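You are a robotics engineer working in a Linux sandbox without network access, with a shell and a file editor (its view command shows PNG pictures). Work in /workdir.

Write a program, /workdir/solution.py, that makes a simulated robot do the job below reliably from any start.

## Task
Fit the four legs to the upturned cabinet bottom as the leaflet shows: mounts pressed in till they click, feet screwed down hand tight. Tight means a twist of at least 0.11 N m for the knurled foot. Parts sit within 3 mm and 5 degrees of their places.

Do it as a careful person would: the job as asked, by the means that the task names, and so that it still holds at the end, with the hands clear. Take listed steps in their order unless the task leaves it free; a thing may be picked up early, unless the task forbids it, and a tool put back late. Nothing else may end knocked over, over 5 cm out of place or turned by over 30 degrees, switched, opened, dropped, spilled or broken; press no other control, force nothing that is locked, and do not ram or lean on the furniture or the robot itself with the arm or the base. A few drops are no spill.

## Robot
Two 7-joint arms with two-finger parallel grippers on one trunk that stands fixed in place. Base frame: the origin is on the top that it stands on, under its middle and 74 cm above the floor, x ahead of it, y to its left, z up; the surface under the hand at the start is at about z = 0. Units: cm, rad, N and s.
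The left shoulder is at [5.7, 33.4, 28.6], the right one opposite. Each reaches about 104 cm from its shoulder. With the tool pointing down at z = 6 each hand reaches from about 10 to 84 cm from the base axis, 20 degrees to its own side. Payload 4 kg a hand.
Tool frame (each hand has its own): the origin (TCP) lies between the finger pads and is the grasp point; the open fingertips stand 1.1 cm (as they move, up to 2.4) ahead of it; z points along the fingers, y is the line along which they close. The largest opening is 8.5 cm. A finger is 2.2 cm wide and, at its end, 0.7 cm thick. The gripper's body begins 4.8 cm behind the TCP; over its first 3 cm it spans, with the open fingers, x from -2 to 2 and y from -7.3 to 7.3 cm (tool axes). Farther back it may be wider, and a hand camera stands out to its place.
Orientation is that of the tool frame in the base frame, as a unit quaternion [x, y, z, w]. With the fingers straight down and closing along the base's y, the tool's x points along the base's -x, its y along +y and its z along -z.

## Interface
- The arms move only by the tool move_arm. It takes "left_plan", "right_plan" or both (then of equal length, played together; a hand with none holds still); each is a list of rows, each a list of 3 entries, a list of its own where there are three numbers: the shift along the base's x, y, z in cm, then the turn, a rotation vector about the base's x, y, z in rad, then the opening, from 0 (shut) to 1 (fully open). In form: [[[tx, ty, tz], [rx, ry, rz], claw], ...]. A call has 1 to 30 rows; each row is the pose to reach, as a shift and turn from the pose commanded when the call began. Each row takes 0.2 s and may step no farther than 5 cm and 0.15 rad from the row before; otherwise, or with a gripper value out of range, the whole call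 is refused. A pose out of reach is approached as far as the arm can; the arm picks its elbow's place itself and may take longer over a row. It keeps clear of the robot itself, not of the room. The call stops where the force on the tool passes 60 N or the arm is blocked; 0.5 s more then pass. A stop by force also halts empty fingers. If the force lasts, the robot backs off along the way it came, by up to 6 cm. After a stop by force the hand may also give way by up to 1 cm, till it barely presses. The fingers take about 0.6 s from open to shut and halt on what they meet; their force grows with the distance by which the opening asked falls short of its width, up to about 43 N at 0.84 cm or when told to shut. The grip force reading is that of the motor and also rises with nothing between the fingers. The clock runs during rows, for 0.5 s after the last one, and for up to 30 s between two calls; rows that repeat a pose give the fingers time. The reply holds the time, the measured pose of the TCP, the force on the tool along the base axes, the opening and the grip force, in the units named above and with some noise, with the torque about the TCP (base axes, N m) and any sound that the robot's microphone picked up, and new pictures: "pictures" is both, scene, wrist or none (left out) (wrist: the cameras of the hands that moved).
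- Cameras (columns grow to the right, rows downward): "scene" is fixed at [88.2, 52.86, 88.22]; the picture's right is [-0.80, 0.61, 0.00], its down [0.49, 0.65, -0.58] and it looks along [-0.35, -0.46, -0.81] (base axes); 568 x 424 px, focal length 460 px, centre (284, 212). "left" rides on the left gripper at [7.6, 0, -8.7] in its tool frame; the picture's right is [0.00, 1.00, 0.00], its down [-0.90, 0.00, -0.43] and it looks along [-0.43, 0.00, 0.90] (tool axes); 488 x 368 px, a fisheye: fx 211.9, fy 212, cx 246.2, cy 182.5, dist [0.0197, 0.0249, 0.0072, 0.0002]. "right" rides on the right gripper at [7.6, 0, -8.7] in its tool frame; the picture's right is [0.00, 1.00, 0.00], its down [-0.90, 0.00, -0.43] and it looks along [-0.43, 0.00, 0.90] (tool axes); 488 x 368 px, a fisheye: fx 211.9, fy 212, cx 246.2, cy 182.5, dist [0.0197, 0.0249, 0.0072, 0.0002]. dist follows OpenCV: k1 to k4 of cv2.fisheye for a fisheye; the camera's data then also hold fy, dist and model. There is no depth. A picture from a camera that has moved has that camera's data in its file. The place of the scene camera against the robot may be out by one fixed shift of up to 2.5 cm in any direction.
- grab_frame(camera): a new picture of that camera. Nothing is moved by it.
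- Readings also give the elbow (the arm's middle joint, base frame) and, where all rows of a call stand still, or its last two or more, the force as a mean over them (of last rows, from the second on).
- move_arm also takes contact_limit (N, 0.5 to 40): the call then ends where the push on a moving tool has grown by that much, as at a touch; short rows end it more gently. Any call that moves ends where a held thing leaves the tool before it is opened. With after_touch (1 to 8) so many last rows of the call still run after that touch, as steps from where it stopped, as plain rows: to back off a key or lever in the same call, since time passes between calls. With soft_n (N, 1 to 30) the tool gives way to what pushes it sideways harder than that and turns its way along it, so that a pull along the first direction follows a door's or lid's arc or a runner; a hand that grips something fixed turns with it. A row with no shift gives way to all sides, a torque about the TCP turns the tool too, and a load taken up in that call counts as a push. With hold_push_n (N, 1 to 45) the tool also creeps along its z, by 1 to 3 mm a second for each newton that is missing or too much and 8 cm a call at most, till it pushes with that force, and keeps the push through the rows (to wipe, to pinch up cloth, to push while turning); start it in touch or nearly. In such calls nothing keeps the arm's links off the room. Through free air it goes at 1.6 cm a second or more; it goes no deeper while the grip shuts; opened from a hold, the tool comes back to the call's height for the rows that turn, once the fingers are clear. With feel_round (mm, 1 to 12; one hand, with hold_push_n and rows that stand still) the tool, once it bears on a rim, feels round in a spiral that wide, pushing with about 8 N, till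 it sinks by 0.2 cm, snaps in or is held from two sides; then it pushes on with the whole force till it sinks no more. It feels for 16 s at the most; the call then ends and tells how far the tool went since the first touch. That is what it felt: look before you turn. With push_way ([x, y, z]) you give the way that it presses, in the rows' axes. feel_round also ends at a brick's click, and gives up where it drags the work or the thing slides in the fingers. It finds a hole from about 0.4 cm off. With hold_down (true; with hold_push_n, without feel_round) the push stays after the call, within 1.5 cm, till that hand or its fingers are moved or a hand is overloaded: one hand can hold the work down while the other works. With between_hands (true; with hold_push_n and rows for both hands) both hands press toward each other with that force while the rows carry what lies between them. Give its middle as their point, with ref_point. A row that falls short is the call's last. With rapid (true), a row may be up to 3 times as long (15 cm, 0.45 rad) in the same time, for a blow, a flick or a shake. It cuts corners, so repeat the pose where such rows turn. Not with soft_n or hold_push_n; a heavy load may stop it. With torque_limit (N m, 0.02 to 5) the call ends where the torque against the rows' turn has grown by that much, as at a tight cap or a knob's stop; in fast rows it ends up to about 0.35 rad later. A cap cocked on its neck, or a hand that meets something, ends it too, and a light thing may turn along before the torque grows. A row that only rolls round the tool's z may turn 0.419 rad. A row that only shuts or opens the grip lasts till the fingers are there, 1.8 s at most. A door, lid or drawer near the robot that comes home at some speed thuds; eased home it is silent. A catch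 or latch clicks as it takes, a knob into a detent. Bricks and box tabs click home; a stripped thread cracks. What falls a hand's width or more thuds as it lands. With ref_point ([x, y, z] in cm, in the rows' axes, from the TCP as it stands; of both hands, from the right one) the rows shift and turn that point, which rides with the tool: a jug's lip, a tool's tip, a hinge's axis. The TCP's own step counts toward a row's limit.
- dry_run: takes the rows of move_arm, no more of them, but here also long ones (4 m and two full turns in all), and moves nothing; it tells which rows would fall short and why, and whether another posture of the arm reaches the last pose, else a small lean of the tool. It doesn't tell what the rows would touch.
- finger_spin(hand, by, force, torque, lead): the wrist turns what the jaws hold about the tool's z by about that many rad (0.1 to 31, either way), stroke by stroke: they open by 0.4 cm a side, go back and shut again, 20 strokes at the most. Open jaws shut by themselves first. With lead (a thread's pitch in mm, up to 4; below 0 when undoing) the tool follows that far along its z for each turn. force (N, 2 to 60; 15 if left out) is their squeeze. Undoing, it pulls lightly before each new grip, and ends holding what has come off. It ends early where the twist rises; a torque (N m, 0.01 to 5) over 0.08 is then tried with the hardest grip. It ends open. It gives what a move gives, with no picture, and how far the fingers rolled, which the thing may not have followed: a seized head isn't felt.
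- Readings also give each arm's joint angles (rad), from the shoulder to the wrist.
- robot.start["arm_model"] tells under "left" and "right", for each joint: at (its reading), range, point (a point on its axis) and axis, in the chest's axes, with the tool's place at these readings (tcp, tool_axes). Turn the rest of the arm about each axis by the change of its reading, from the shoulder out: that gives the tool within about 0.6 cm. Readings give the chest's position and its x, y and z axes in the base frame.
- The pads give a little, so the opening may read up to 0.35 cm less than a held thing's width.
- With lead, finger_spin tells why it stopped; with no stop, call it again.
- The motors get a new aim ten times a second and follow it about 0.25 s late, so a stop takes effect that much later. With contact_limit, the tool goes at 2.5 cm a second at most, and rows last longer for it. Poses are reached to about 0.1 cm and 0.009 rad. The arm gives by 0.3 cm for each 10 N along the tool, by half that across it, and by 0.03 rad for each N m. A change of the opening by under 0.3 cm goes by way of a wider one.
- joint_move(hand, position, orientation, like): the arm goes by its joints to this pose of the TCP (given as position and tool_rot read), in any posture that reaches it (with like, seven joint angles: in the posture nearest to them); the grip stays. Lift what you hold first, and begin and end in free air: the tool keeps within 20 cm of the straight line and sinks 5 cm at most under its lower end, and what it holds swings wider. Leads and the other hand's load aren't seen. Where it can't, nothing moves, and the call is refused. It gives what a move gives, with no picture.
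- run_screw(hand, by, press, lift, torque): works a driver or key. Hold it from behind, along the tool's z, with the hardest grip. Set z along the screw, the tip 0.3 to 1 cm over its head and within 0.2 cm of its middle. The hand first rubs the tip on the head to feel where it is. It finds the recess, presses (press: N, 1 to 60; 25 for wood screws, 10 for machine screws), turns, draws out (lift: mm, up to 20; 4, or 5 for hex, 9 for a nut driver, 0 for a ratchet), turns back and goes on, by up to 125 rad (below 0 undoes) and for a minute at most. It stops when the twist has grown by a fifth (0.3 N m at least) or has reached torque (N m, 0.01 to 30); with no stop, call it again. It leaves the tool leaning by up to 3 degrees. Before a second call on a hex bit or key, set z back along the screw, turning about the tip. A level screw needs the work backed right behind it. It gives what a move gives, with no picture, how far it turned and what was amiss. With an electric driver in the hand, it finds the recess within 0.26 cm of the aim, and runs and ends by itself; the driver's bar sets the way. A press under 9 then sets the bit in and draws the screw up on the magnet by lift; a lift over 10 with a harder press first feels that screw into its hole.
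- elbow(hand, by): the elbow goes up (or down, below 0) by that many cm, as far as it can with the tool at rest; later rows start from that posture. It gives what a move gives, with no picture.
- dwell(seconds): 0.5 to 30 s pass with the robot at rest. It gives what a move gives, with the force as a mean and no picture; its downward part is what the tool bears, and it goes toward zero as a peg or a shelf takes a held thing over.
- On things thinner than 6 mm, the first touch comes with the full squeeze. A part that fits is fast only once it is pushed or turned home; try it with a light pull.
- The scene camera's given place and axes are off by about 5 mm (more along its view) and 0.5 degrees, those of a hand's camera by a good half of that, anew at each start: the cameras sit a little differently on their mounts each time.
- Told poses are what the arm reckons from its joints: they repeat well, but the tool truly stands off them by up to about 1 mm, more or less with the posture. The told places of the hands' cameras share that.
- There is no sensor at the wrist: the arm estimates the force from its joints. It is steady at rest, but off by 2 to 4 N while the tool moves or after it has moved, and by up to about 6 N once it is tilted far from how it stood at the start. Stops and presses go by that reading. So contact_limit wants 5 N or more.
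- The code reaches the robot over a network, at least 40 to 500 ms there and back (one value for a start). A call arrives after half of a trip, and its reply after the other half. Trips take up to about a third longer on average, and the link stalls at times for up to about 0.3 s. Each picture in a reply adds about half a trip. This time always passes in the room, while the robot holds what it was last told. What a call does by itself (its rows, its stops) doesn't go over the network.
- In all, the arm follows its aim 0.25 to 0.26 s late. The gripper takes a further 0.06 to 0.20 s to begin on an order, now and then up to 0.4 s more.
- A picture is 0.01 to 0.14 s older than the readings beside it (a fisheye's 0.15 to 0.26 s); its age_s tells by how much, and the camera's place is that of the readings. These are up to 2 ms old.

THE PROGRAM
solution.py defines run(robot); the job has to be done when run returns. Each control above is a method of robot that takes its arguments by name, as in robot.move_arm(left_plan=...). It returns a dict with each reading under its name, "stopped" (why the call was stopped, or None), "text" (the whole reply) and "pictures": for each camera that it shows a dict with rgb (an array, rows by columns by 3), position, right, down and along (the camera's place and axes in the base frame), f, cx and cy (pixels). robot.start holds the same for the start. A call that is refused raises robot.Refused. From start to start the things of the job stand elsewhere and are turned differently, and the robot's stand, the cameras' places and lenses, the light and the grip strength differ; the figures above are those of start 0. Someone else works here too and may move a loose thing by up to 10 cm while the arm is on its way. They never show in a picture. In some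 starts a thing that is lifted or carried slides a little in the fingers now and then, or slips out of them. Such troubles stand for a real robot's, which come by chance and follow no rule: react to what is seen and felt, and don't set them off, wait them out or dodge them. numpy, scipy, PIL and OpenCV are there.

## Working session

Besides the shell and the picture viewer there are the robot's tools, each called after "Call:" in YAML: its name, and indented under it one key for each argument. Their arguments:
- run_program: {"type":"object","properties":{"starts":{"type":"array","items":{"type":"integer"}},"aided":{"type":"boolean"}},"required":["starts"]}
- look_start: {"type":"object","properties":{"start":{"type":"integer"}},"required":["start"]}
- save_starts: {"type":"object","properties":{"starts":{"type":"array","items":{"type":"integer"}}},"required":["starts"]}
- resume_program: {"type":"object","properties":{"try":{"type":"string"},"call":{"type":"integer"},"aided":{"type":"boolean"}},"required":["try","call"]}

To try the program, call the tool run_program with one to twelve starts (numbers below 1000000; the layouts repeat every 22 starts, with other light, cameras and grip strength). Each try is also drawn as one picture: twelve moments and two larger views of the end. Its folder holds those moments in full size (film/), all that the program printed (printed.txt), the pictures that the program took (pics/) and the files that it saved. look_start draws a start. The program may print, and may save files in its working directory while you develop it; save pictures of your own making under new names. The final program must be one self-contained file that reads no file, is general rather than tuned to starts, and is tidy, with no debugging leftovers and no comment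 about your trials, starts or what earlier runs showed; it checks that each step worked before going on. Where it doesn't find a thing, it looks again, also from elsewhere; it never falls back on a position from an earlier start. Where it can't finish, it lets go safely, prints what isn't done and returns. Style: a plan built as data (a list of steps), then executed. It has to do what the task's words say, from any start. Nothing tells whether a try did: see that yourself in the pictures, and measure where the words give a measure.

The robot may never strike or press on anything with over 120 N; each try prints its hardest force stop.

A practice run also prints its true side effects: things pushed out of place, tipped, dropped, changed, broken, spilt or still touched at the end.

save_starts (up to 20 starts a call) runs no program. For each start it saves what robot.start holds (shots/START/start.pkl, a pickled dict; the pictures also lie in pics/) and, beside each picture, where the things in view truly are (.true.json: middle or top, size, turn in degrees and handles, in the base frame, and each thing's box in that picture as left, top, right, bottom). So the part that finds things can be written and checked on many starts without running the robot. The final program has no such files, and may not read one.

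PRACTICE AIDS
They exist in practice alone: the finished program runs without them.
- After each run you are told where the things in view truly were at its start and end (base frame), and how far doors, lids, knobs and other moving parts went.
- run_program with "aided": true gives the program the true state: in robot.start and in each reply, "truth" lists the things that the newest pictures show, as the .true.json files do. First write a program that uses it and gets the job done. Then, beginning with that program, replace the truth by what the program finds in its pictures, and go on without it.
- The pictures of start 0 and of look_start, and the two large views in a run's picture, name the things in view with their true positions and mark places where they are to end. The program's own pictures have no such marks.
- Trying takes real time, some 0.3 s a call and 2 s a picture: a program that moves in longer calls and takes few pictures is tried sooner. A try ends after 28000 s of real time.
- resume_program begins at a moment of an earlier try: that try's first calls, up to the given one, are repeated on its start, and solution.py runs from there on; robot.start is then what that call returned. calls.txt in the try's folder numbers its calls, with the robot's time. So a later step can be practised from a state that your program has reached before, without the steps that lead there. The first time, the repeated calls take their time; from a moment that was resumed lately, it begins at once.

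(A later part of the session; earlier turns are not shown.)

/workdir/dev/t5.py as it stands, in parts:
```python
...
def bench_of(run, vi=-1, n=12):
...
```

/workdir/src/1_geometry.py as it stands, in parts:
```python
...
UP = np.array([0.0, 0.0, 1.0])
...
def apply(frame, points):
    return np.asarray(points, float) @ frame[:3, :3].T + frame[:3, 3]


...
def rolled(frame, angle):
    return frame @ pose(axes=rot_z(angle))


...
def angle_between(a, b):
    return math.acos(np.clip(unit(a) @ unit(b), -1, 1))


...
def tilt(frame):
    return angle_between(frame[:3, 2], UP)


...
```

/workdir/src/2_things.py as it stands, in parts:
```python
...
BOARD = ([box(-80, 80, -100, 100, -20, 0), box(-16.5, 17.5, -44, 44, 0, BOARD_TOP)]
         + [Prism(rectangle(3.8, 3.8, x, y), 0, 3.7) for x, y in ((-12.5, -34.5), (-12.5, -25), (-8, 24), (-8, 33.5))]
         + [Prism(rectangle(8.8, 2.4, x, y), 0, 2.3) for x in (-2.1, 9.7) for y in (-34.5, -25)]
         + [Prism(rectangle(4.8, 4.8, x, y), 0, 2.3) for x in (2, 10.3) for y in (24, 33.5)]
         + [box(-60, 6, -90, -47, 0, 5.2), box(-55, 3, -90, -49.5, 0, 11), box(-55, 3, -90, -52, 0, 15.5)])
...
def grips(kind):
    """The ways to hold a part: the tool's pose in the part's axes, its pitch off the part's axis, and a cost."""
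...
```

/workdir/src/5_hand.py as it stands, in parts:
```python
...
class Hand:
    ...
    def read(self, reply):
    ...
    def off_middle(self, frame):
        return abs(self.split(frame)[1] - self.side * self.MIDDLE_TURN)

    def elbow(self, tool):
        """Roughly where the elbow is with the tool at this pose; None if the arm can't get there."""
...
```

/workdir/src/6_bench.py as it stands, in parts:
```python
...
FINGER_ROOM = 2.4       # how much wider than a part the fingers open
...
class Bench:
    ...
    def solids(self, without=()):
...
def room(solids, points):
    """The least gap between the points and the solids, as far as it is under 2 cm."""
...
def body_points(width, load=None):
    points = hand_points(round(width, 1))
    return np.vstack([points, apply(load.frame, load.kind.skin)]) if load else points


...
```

View /workdir/runs/016_start106/film.png

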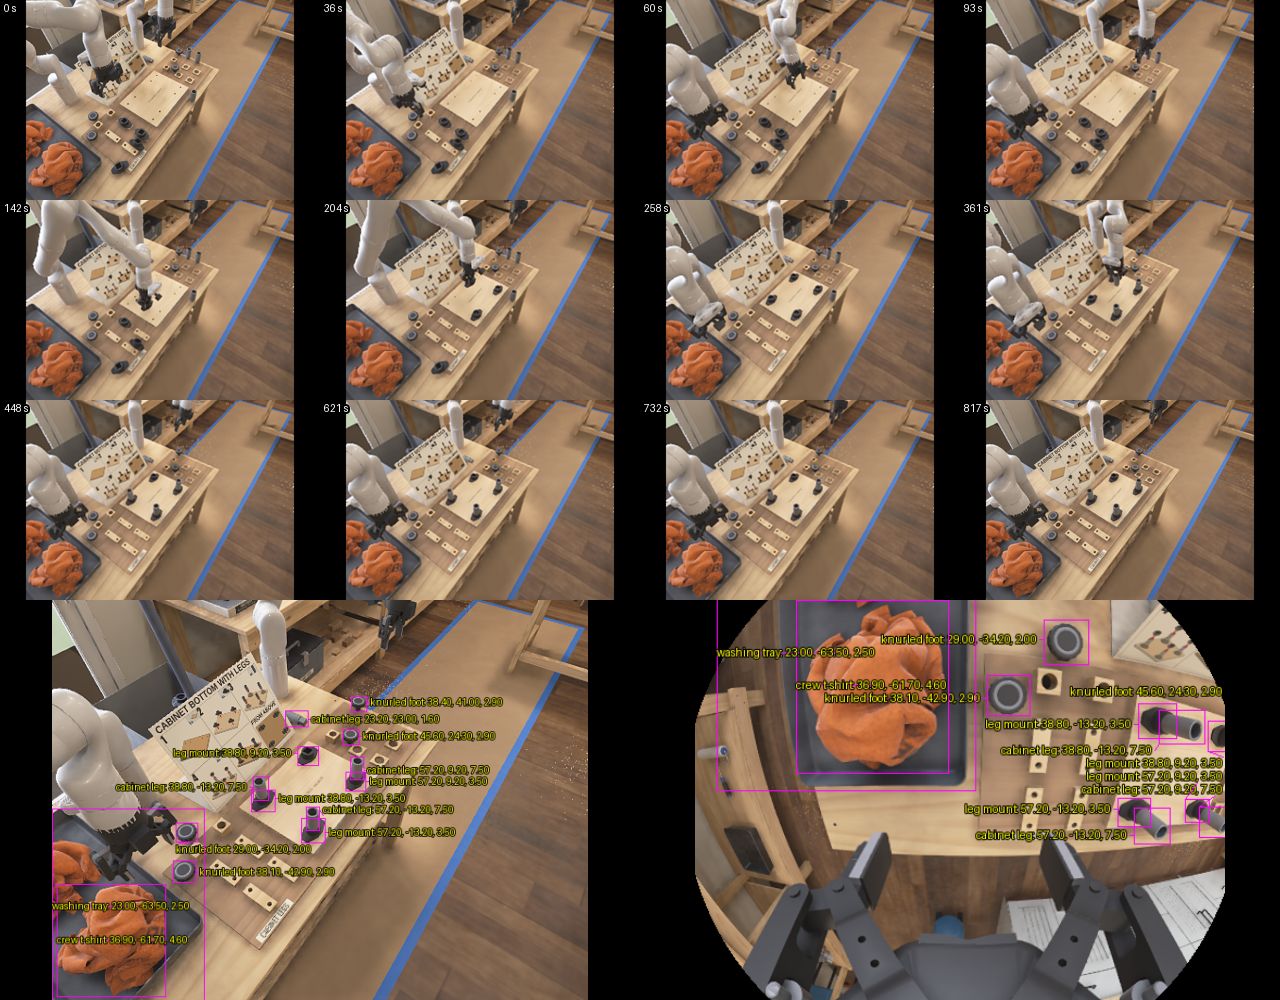

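```bash
cd /workdir && cat > dev/t6.py <<'E'
__name__ = 'x'
exec(open('/workdir/dev/t5.py').read())
for run, yaw in (('runs/016_start106', 4), ('runs/016_start112', 0), ('runs/016_start113', 0)):
    job, b = bench_of(run); b.leaflet = rolled(b.leaflet, np.radians(yaw))
    part = [p for p in b.loose if tilt(p.frame) > 0.8 and p.frame[1, 3] > -45][0]
    print(run, part.kind.name, part.frame[:3, 3], part.frame[:3, 2], b.leaflet[:2, 3], len(b.fitted))
    around = b.solids([part])
    for h in job.hands:
        rows = {}
        for grip, pitch, cost in grips(part.kind):
            tool = part.frame @ grip
            lean = angle_between(tool[:3, 2], -UP)
            if lean < 1.15 and abs(tool[2, 1]) < 0.65 and h.elbow(tool) is not None:
                pts = apply(tool, body_points(part.kind.width + FINGER_ROOM))
                gaps = [room([s], pts) for s in around]
                key = round(np.degrees(pitch))
                row = (round(min(gaps), 2), int(np.argmin(gaps)), tool[:3, 2], round(h.off_middle(tool), 1), (np.linalg.inv(part.frame) @ tool)[:3, 3])
                if key not in rows or row[0] > rows[key][0]: rows[key] = row
        for k in sorted(rows): print(h.name, k, *rows[k])
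    print(len(BOARD))
E
python dev/t6.py
```

```text
runs/016_start106 leg [23.07 22.97  1.54] [-1.   -0.04 -0.01] [18.1  -3.67] 7
right 35 -1.47 18 [ 0.83  0.03 -0.56] 0.5 [0.75 0.2  3.11]
right 45 -1.45 1 [ 0.73 -0.33 -0.6 ] 0.3 [0.68 0.68 2.96]
right 55 -1.35 1 [ 0.6  -0.39 -0.7 ] 2.8 [ 0.78  0.78 -0.22]
right 65 -1.26 1 [ 0.45 -0.44 -0.77] 2.7 [ 0.87  0.87 -0.43]
right 75 -1.14 1 [ 0.29 -0.48 -0.83] 2.7 [ 0.92  0.92 -0.65]
right 85 -1.55 18 [ 0.1  -0.01 -1.  ] 2.6 [1.3  0.35 2.12]
right 95 -1.08 18 [-0.08 -0.01 -1.  ] 2.6 [ 1.3   0.35 -1.12]
right 102 -1.07 18 [-0.2  -0.02 -0.98] 2.6 [ 1.28  0.34 -1.28]
right 110 -1.0 18 [-0.33 -0.02 -0.94] 2.6 [ 1.23  0.33 -1.46]
right 120 -0.41 18 [-0.49 -0.03 -0.87] 2.6 [ 1.13  0.3  -1.68]
right 135 0.22 1 [-0.7  -0.04 -0.72] 2.6 [ 0.92  0.25 -1.96]
right 150 -1.33 18 [-0.87  0.21 -0.45] 2.9 [ 0.89 -0.24 -1.1 ]
left 35 -4.27 18 [ 0.81  0.31 -0.49] 2.8 [ 0.75 -0.2   3.11]
left 75 -4.44 18 [ 0.25  0.48 -0.84] 0.6 [ 1.26 -0.34 -0.65]
left 85 -3.16 18 [ 0.08  0.49 -0.87] 0.6 [ 1.3  -0.35 -0.88]
left 95 -2.7 18 [-0.1   0.48 -0.87] 0.7 [ 1.3  -0.35 -1.12]
left 102 -1.07 18 [-0.2  -0.02 -0.98] 2.5 [ 1.28  0.34 -1.28]
left 110 -1.0 18 [-0.33 -0.02 -0.94] 2.5 [ 1.23  0.33 -1.46]
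left 120 -0.41 18 [-0.49 -0.03 -0.87] 2.5 [ 1.13  0.3  -1.68]
left 135 0.22 1 [-0.7  -0.04 -0.72] 2.5 [ 0.92  0.25 -1.96]
left 150 0.19 18 [-0.86 -0.04 -0.51] 2.5 [ 0.89  0.24 -1.1 ]
17
runs/016_start112 leg [28.51 31.88  1.5 ] [-0.98  0.17 -0.01] [24.69 -3.61] 7
right 35 0.09 1 [ 0.82 -0.12 -0.57] 0.8 [-0.2   0.75  3.11]
right 45 0.13 1 [ 0.71 -0.1  -0.7 ] 0.8 [-0.25  0.92  2.96]
right 55 0.23 1 [ 0.58 -0.07 -0.81] 2.4 [-0.29  1.07 -0.22]
right 65 0.34 1 [ 0.43 -0.04 -0.9 ] 2.4 [-0.32  1.18 -0.43]
right 75 0.48 1 [ 0.27 -0.01 -0.96] 2.4 [-0.34  1.26 -0.65]
right 85 0.65 1 [ 0.1   0.02 -0.99] 2.4 [-0.35  1.3  -0.88]
right 95 0.67 1 [-0.07  0.05 -1.  ] 2.4 [-0.35  1.3  -1.12]
right 102 0.55 1 [-0.19  0.07 -0.98] 2.4 [-0.34  1.28 -1.28]
right 110 0.42 1 [-0.32  0.1  -0.94] 2.4 [-0.33  1.23 -1.46]
right 120 0.28 1 [-0.48  0.12 -0.87] 2.4 [-0.3   1.13 -0.18]
right 135 -1.43 1 [-0.62  0.49 -0.6 ] 2.6 [ 0.25  0.92 -1.96]
right 150 -1.54 1 [-0.8   0.41 -0.43] 2.7 [ 0.24  0.89 -1.1 ]
left 85 -0.79 1 [ 0.01 -0.47 -0.88] 2.7 [-0.95  0.95 -0.88]
left 95 0.67 1 [-0.07  0.05 -1.  ] 2.7 [-0.35  1.3  -1.12]
left 102 0.55 1 [-0.19  0.07 -0.98] 2.7 [-0.34  1.28 -1.28]
left 110 0.42 1 [-0.32  0.1  -0.94] 2.7 [-0.33  1.23 -1.46]
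left 120 0.29 1 [-0.48  0.12 -0.87] 2.7 [-0.3   1.13 -1.68]
left 135 0.16 1 [-0.69  0.15 -0.71] 2.7 [-0.25  0.92 -1.96]
left 150 0.3 24 [-0.84  0.17 -0.51] 2.7 [-0.24  0.89 -1.1 ]
17
runs/016_start113 foot [ 33.44 -27.75   1.77] [-0.8   0.29  0.53] [25.12 -2.25] 11
right 35 -5.43 18 [ 0.31 -0.55 -0.77] 2.8 [-0.43  0.43  2.17]
right 45 -2.29 18 [ 0.16 -0.26 -0.95] 0.8 [-0.19  0.72  2.05]
right 55 -1.09 18 [ 0.04 -0.03 -1.  ] 0.9 [0.   0.87 1.91]
right 65 -0.61 18 [-0.03  0.25 -0.97] 1.1 [0.25 0.93 1.75]
right 75 0.03 18 [-0.06  0.52 -0.85] 2.0 [0.51 0.89 1.97]
right 85 -0.04 1 [-0.2   0.59 -0.78] 2.0 [0.53 0.91 1.79]
right 95 -0.15 1 [-0.34  0.64 -0.69] 2.1 [0.53 0.91 1.61]
right 102 -0.21 1 [-0.43  0.66 -0.61] 2.1 [0.52 0.9  1.48]
right 110 -0.15 18 [-0.65  0.48 -0.59] 2.2 [0.26 0.96 0.94]
right 120 -0.06 18 [-0.75  0.5  -0.44] 2.2 [0.24 0.89 0.77]
left 0 -4.51 18 [ 0.8  -0.29 -0.53] 0.5 [ 0.   -0.    2.76]
left 8 -3.73 18 [ 0.77 -0.18 -0.61] 0.5 [0.1  0.1  2.75]
left 16 -2.38 18 [ 0.73 -0.06 -0.68] 0.4 [0.21 0.21 2.32]
left 24 -0.74 18 [ 0.68  0.06 -0.73] 0.4 [0.3  0.3  2.67]
left 35 -0.4 18 [ 0.5   0.12 -0.86] 0.1 [0.3  0.53 2.17]
left 45 0.02 18 [ 0.37  0.23 -0.9 ] 0.1 [0.37 0.65 2.05]
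left 55 -0.62 18 [ 0.13  0.17 -0.98] 0.1 [0.22 0.84 1.91]
left 65 -1.09 18 [-0.12  0.03 -0.99] 0.3 [0.   0.96 1.75]
left 75 -1.13 18 [-0.35 -0.15 -0.92] 0.4 [-0.27  0.99  1.57]
left 85 -1.13 18 [-0.5  -0.11 -0.86] 2.8 [-0.27  1.02  1.39]
left 95 -1.74 18 [-0.67 -0.3  -0.68] 2.8 [-0.53  0.91  1.21]
left 102 -1.58 18 [-0.75 -0.48 -0.47] 2.7 [-0.73  0.73  1.08]
17
```

```bash
cd /workdir && for d in runs/016_*; do awk -v d=$d '/picked/{p=$0} / load moved/{l=$0} / base /{b=$0} /(MISSED|PRESSED) leg/{ sub(/.*picked/,"",p); sub(/.*op/,"",l); sub(/ leg \[.*\| err/,"",l); sub(/.*mount \[/,"[",b); sub(/\] yaw.*\| err/,"]",b); print substr(d,15), $3, $6, $8, "|", substr(p,1,18), "|", l, "|", b}' $d/log.txt; done | sed 's/ \+/ /g' | cut -c1-190
```

```text
100 MISSED False 1.75 | lean 17 turn 2.5 | 3.28 q 0.65 [ 0.02 0.04 -0.03] yaw -1.7 tilt 0.1 | [ 62.29 -18.15 3.39] [ 0.09 0.05 -0.11] yaw 0.3 tilt 0.0
100 PRESSED True 0.07 | lean 17 turn 2.5 | 3.28 q 0.66 [-0.05 0.06 -0.02] yaw -1.2 tilt 0.3 | [ 62.27 -18.15 3.39] [ 0.07 0.05 -0.11] yaw 0.2 tilt 0.0
100 PRESSED False 0.13 | lean 0 turn 2.6 o | 3.31 q 0.74 [0.01 0.09 0.03] yaw -0.8 tilt 0.7 | [62.29 4.29 3.39] [ 0.09 0.09 -0.11] yaw -0.3 tilt 0.0
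100 PRESSED False 0.22 | lean 1 turn 3.1 o | 3.28 q 0.08 [0.08 0.01 0.12] yaw -0.2 tilt 0.1 | [ 43.87 -18.17 3.39] [ 0.07 0.03 -0.11] yaw 0.2 tilt 0.0
100 PRESSED False 0.20 | lean 0 turn 2.5 o | 3.31 q 0.09 [ 0.1 -0. 0.13] yaw 0.2 tilt 0.9 | [43.87 4.25 3.39] [ 0.07 0.05 -0.11] yaw -0.3 tilt 0.0
102 PRESSED False 0.06 | lean 8 turn 2.7 o | 3.27 q 0.62 [ 0.04 0.1 -0.06] yaw -0.6 tilt -0.1 | [ 57.28 -13.1 3.39] [ 0.08 0.1 -0.11] yaw 0.1 tilt 0.0
102 PRESSED False 0.11 | lean 0 turn 2.5 o | 3.33 q 0.64 [0.13 0.04 0.04] yaw -0.4 tilt -0.6 | [57.3 9.28 3.39] [ 0.1 0.08 -0.11] yaw -0.2 tilt 0.0
102 PRESSED False 0.04 | lean 0 turn 2.8 o | 3.27 q 0.55 [ 0.08 0.06 -0.11] yaw 0.8 tilt -0.5 | [ 38.86 -13.11 3.39] [ 0.06 0.09 -0.11] yaw -0.2 tilt 0.0
102 PRESSED False 0.02 | lean 0 turn 2.6 o | 3.27 q 0.71 [ 0.07 0.1 -0.13] yaw 0.7 tilt 0.1 | [38.86 9.28 3.39] [ 0.06 0.08 -0.11] yaw 0.3 tilt 0.0
103 PRESSED False 0.04 | lean 8 turn 2.3 o | 3.28 q 0.74 [-0.19 -0.05 0.13] yaw -0.1 tilt 0.2 | [62.04 -8.22 3.58] [-0.16 -0.02 0.08] yaw -0.1 tilt 0.0
103 PRESSED False 0.09 | lean 0 turn 2.4 o | 3.28 q 0.68 [-0.18 -0.15 0.17] yaw 0.3 tilt 0.6 | [62.05 14.11 3.58] [-0.15 -0.09 0.08] yaw 0.1 tilt 0.0
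103 PRESSED False 0.12 | lean 1 turn 2.5 o | 3.28 q 0.56 [-0.1 -0.04 0.15] yaw -0.2 tilt 0.4 | [43.66 -8.22 3.58] [-0.14 -0.02 0.08] yaw -0.2 tilt 0.0
103 PRESSED False 0.08 | lean 0 turn 2.3 o | 3.28 q 0.79 [-0.18 -0.15 0.09] yaw 1.8 tilt 0.3 | [43.64 14.15 3.58] [-0.16 -0.05 0.08] yaw 0.0 tilt 0.0
105 MISSED False 1.91 | lean 8 turn 2.5 o | 3.31 q 0.58 [-0.23 0.12 -0.01] yaw 3.4 tilt 1.6 | [ 57.06 -13.12 3.48] [-0.14 0.08 -0.02] yaw -0.1 tilt 0.0
105 PRESSED True -0.02 | lean 8 turn 2.5 o | 3.31 q 0.56 [-0.26 0.11 0. ] yaw -5.6 tilt 1.1 | [ 57.04 -13.13 3.48] [-0.16 0.07 -0.02] yaw -0.1 tilt 0.0
105 PRESSED False 0.08 | lean 0 turn 2.8 o | 3.29 q 0.55 [-0.2 0.01 0.05] yaw -0.2 tilt 0.3 | [57.06 9.24 3.49] [-0.14 0.04 -0.01] yaw -0.0 tilt 0.0
105 PRESSED False 0.08 | lean 0 turn 3.3 o | 3.29 q 0.76 [-0.21 0.08 0.08] yaw -0.2 tilt 0.5 | [ 38.67 -13.1 3.48] [-0.13 0.1 -0.02] yaw -0.0 tilt 0.0
105 PRESSED False 0.05 | lean 0 turn 2.5 o | 3.29 q 0.71 [-0.16 0.09 0.01] yaw -1.4 tilt 0.2 | [38.65 9.3 3.49] [-0.15 0.1 -0.01] yaw -0.3 tilt 0.0
106 MISSED False 1.75 | lean 8 turn 2.5 o | 3.26 q 0.05 [-0.15 0.01 -0.03] yaw 1.0 tilt 0.4 | [ 57.17 -13.16 3.53] [-0.03 0.04 0.03] yaw 0.2 tilt 0.0
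106 PRESSED True 0.00 | lean 8 turn 2.5 o | 3.26 q 0.52 [-0.11 -0.04 0.04] yaw 1.6 tilt 0.3 | [ 57.2 -13.18 3.53] [0. 0.02 0.03] yaw 0.1 tilt 0.0
106 MISSED False 2.12 | lean 0 turn 2.3 o | 3.26 q 0.05 [-0.31 0.05 -0.05] yaw 6.2 tilt 0.8 | [57.17 9.24 3.53] [-0.03 0.04 0.03] yaw 0.3 tilt 0.0
106 PRESSED True 0.08 | lean 0 turn 2.3 o | 3.26 q 0.52 [-0.11 0.07 0.02] yaw -2.7 tilt 0.5 | [57.17 9.23 3.53] [-0.03 0.03 0.03] yaw 0.2 tilt 0.0
106 PRESSED False 0.05 | lean 0 turn 2.5 o | 3.26 q 0.75 [-0.08 0.07 0.04] yaw 1.1 tilt 0.8 | [ 38.8 -13.18 3.53] [0. 0.02 0.03] yaw 0.2 tilt 0.0
107 MISSED False 1.74 | lean 8 turn 2.7 o | 3.28 q 0.77 [-0.21 -0.07 -0.19] yaw -0.3 tilt 0.5 | [62.06 -8.24 3.36] [-0.14 -0.04 -0.14] yaw -0.2 tilt 0.0
107 PRESSED True -0.01 | lean 8 turn 2.7 o | 3.28 q 0.77 [-0.19 -0. -0.08] yaw 0.4 tilt 0.7 | [62.08 -8.25 3.36] [-0.12 -0.05 -0.14] yaw -0.1 tilt 0.0
107 PRESSED False 0.02 | lean 1 turn 2.7 o | 3.28 q 0.85 [-0.16 -0.02 -0.17] yaw 0.2 tilt 0.1 | [62.07 14.16 3.36] [-0.13 -0.04 -0.14] yaw -0.1 tilt 0.0
107 MISSED False 2.50 | lean 0 turn 2.4 o | 3.28 q 0.11 [ 0.03 -0.18 0.2 ] yaw -0.0 tilt 1.5 | [43.65 -8.25 3.36] [-0.15 -0.05 -0.14] yaw 0.1 tilt 0.0
107 PRESSED True 0.40 | lean 0 turn 2.4 o | 3.28 q 0.48 [ 0.05 -0.21 0.15] yaw 4.8 tilt 1.3 | [43.67 -8.25 3.36] [-0.13 -0.05 -0.14] yaw 0.3 tilt 0.0
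107 PRESSED False 0.10 | lean 0 turn 2.7 o | 3.31 q 0.75 [-0.13 -0.06 -0.05] yaw 0.4 tilt 0.4 | [43.65 14.14 3.36] [-0.15 -0.06 -0.14] yaw 0.1 tilt 0.0
108 PRESSED False 0.11 | lean 0 turn -2.4 | 3.28 q 0.06 [-0.05 -0.01 0.02] yaw 2.1 tilt 0.5 | [62.13 -8.17 3.38] [-0.07 0.03 -0.12] yaw 0.3 tilt 0.0
108 MISSED False 1.96 | lean 0 turn 2.5 o | 3.28 q 0.03 [-0.07 -0.01 0.02] yaw -1.9 tilt 0.3 | [62.16 14.2 3.37] [-0.04 0. -0.13] yaw -0.0 tilt 0.0
108 PRESSED True 0.13 | lean 0 turn 2.5 o | 3.28 q 0.53 [-0.13 -0.04 -0.05] yaw -1.8 tilt 0.2 | [62.14 14.21 3.37] [-0.06 0.01 -0.13] yaw 0.1 tilt 0.0
108 PRESSED False 0.02 | lean 0 turn 2.5 o | 3.31 q 0.68 [-0.11 0.06 -0.12] yaw -0.0 tilt 0.7 | [43.74 -8.21 3.37] [-0.06 -0.01 -0.13] yaw -0.0 tilt 0.0
108 PRESSED False 0.16 | lean 0 turn 2.7 o | 3.31 q 0.62 [-0.08 -0.08 0.05] yaw -0.2 tilt -0.0 | [43.76 14.16 3.37] [-0.04 -0.04 -0.13] yaw -0.4 tilt 0.0
109 PRESSED False 0.11 | lean 8 turn -2.4 | 3.28 q 0.63 [-0.02 -0.02 0.04] yaw 0.4 tilt -0.4 | [ 57.16 -13.17 3.44] [-0.04 0.03 -0.06] yaw 0.6 tilt 0.0
109 PRESSED False -0.02 | lean 0 turn 2.6 o | 3.28 q 0.74 [-0.17 -0.14 -0.08] yaw -0.7 tilt 0.2 | [57.11 9.13 3.44] [-0.09 -0.07 -0.06] yaw -0.2 tilt 0.0
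109 PRESSED False 0.03 | lean 0 turn 2.3 o | 3.33 q 0.72 [-0.23 0. -0.06] yaw 1.3 tilt 0.2 | [ 38.67 -13.26 3.44] [-0.13 -0.06 -0.06] yaw -0.1 tilt 0.0
109 PRESSED False 0.16 | lean 0 turn 2.5 o | 3.33 q 0.56 [-0.08 -0.07 0.11] yaw 0.8 tilt 0.1 | [38.66 9.14 3.44] [-0.14 -0.06 -0.06] yaw 0.4 tilt 0.0
110 PRESSED False 0.03 | lean 8 turn 2.4 o | 3.28 q 0.61 [-0.13 0.07 -0. ] yaw 0.4 tilt 0.2 | [62.11 -8.13 3.46] [-0.09 0.07 -0.04] yaw 0.1 tilt 0.0
110 PRESSED False 0.16 | lean 1 turn 2.3 o | 3.28 q 0.59 [-0.08 0. 0.11] yaw 0.3 tilt 0.8 | [62.1 14.23 3.46] [-0.1 0.03 -0.04] yaw -0.1 tilt 0.0
110 PRESSED False 0.12 | lean 0 turn 2.5 o | 3.32 q 0.76 [-0.16 -0. 0.07] yaw 0.2 tilt -0.3 | [43.71 -8.15 3.46] [-0.09 0.05 -0.04] yaw 0.3 tilt 0.0
110 PRESSED False 0.08 | lean 0 turn 2.4 o | 3.28 q 0.77 [-0.09 -0.04 0.02] yaw 0.1 tilt -0.0 | [43.7 14.22 3.46] [-0.1 0.02 -0.04] yaw 0.2 tilt 0.0
112 PRESSED False -0.02 | lean 8 turn 2.0 o | 3.29 q 0.21 [ 0.05 0.16 -0.09] yaw 0.0 tilt 0.5 | [ 62.27 -13.11 3.45] [ 0.07 0.09 -0.05] yaw -0.0 tilt 0.0
112 PRESSED False 0.09 | lean 0 turn 2.4 o | 3.29 q 0.76 [0.08 0.05 0.07] yaw -0.2 tilt -0.6 | [62.28 9.29 3.45] [ 0.08 0.09 -0.05] yaw 0.0 tilt 0.0
112 PRESSED False 0.18 | lean 0 turn 2.4 o | 3.29 q 0.55 [0.17 0.03 0.08] yaw 0.5 tilt 0.5 | [ 43.87 -13.12 3.45] [ 0.07 0.08 -0.05] yaw 0.1 tilt 0.0
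113 MISSED False 2.18 | lean 16 turn -2.5 | 3.28 q 0.63 [ 0.06 -0.09 -0. ] yaw -29.8 tilt 0.5 | [ 62.27 -13.31 3.46] [ 0.07 -0.11 -0.04] yaw -0.2 tilt 0.0
113 PRESSED True -0.00 | lean 16 turn -2.5 | 3.28 q 0.65 [ 0.09 -0.08 -0.04] yaw -3.8 tilt 0.7 | [ 62.26 -13.33 3.46] [ 0.06 -0.13 -0.04] yaw -0.2 tilt 0.0
113 PRESSED False 0.10 | lean 1 turn 2.5 o | 3.28 q 0.77 [-0.12 -0.07 0.08] yaw -0.4 tilt 0.2 | [62.11 9.16 3.47] [-0.09 -0.04 -0.03] yaw 0.2 tilt 0.0
113 PRESSED False -0.05 | lean 0 turn 2.3 o | 3.28 q 0.56 [-0.19 -0.04 -0.07] yaw 0.2 tilt -0.2 | [ 43.7 -13.29 3.47] [-0.1 -0.09 -0.03] yaw 0.0 tilt 0.0
113 PRESSED False 0.10 | lean 0 turn 2.6 o | 3.28 q 0.73 [-0.1 -0.09 -0.01] yaw -1.0 tilt 0.0 | [43.71 9.14 3.47] [-0.09 -0.06 -0.03] yaw 0.1 tilt 0.0
```

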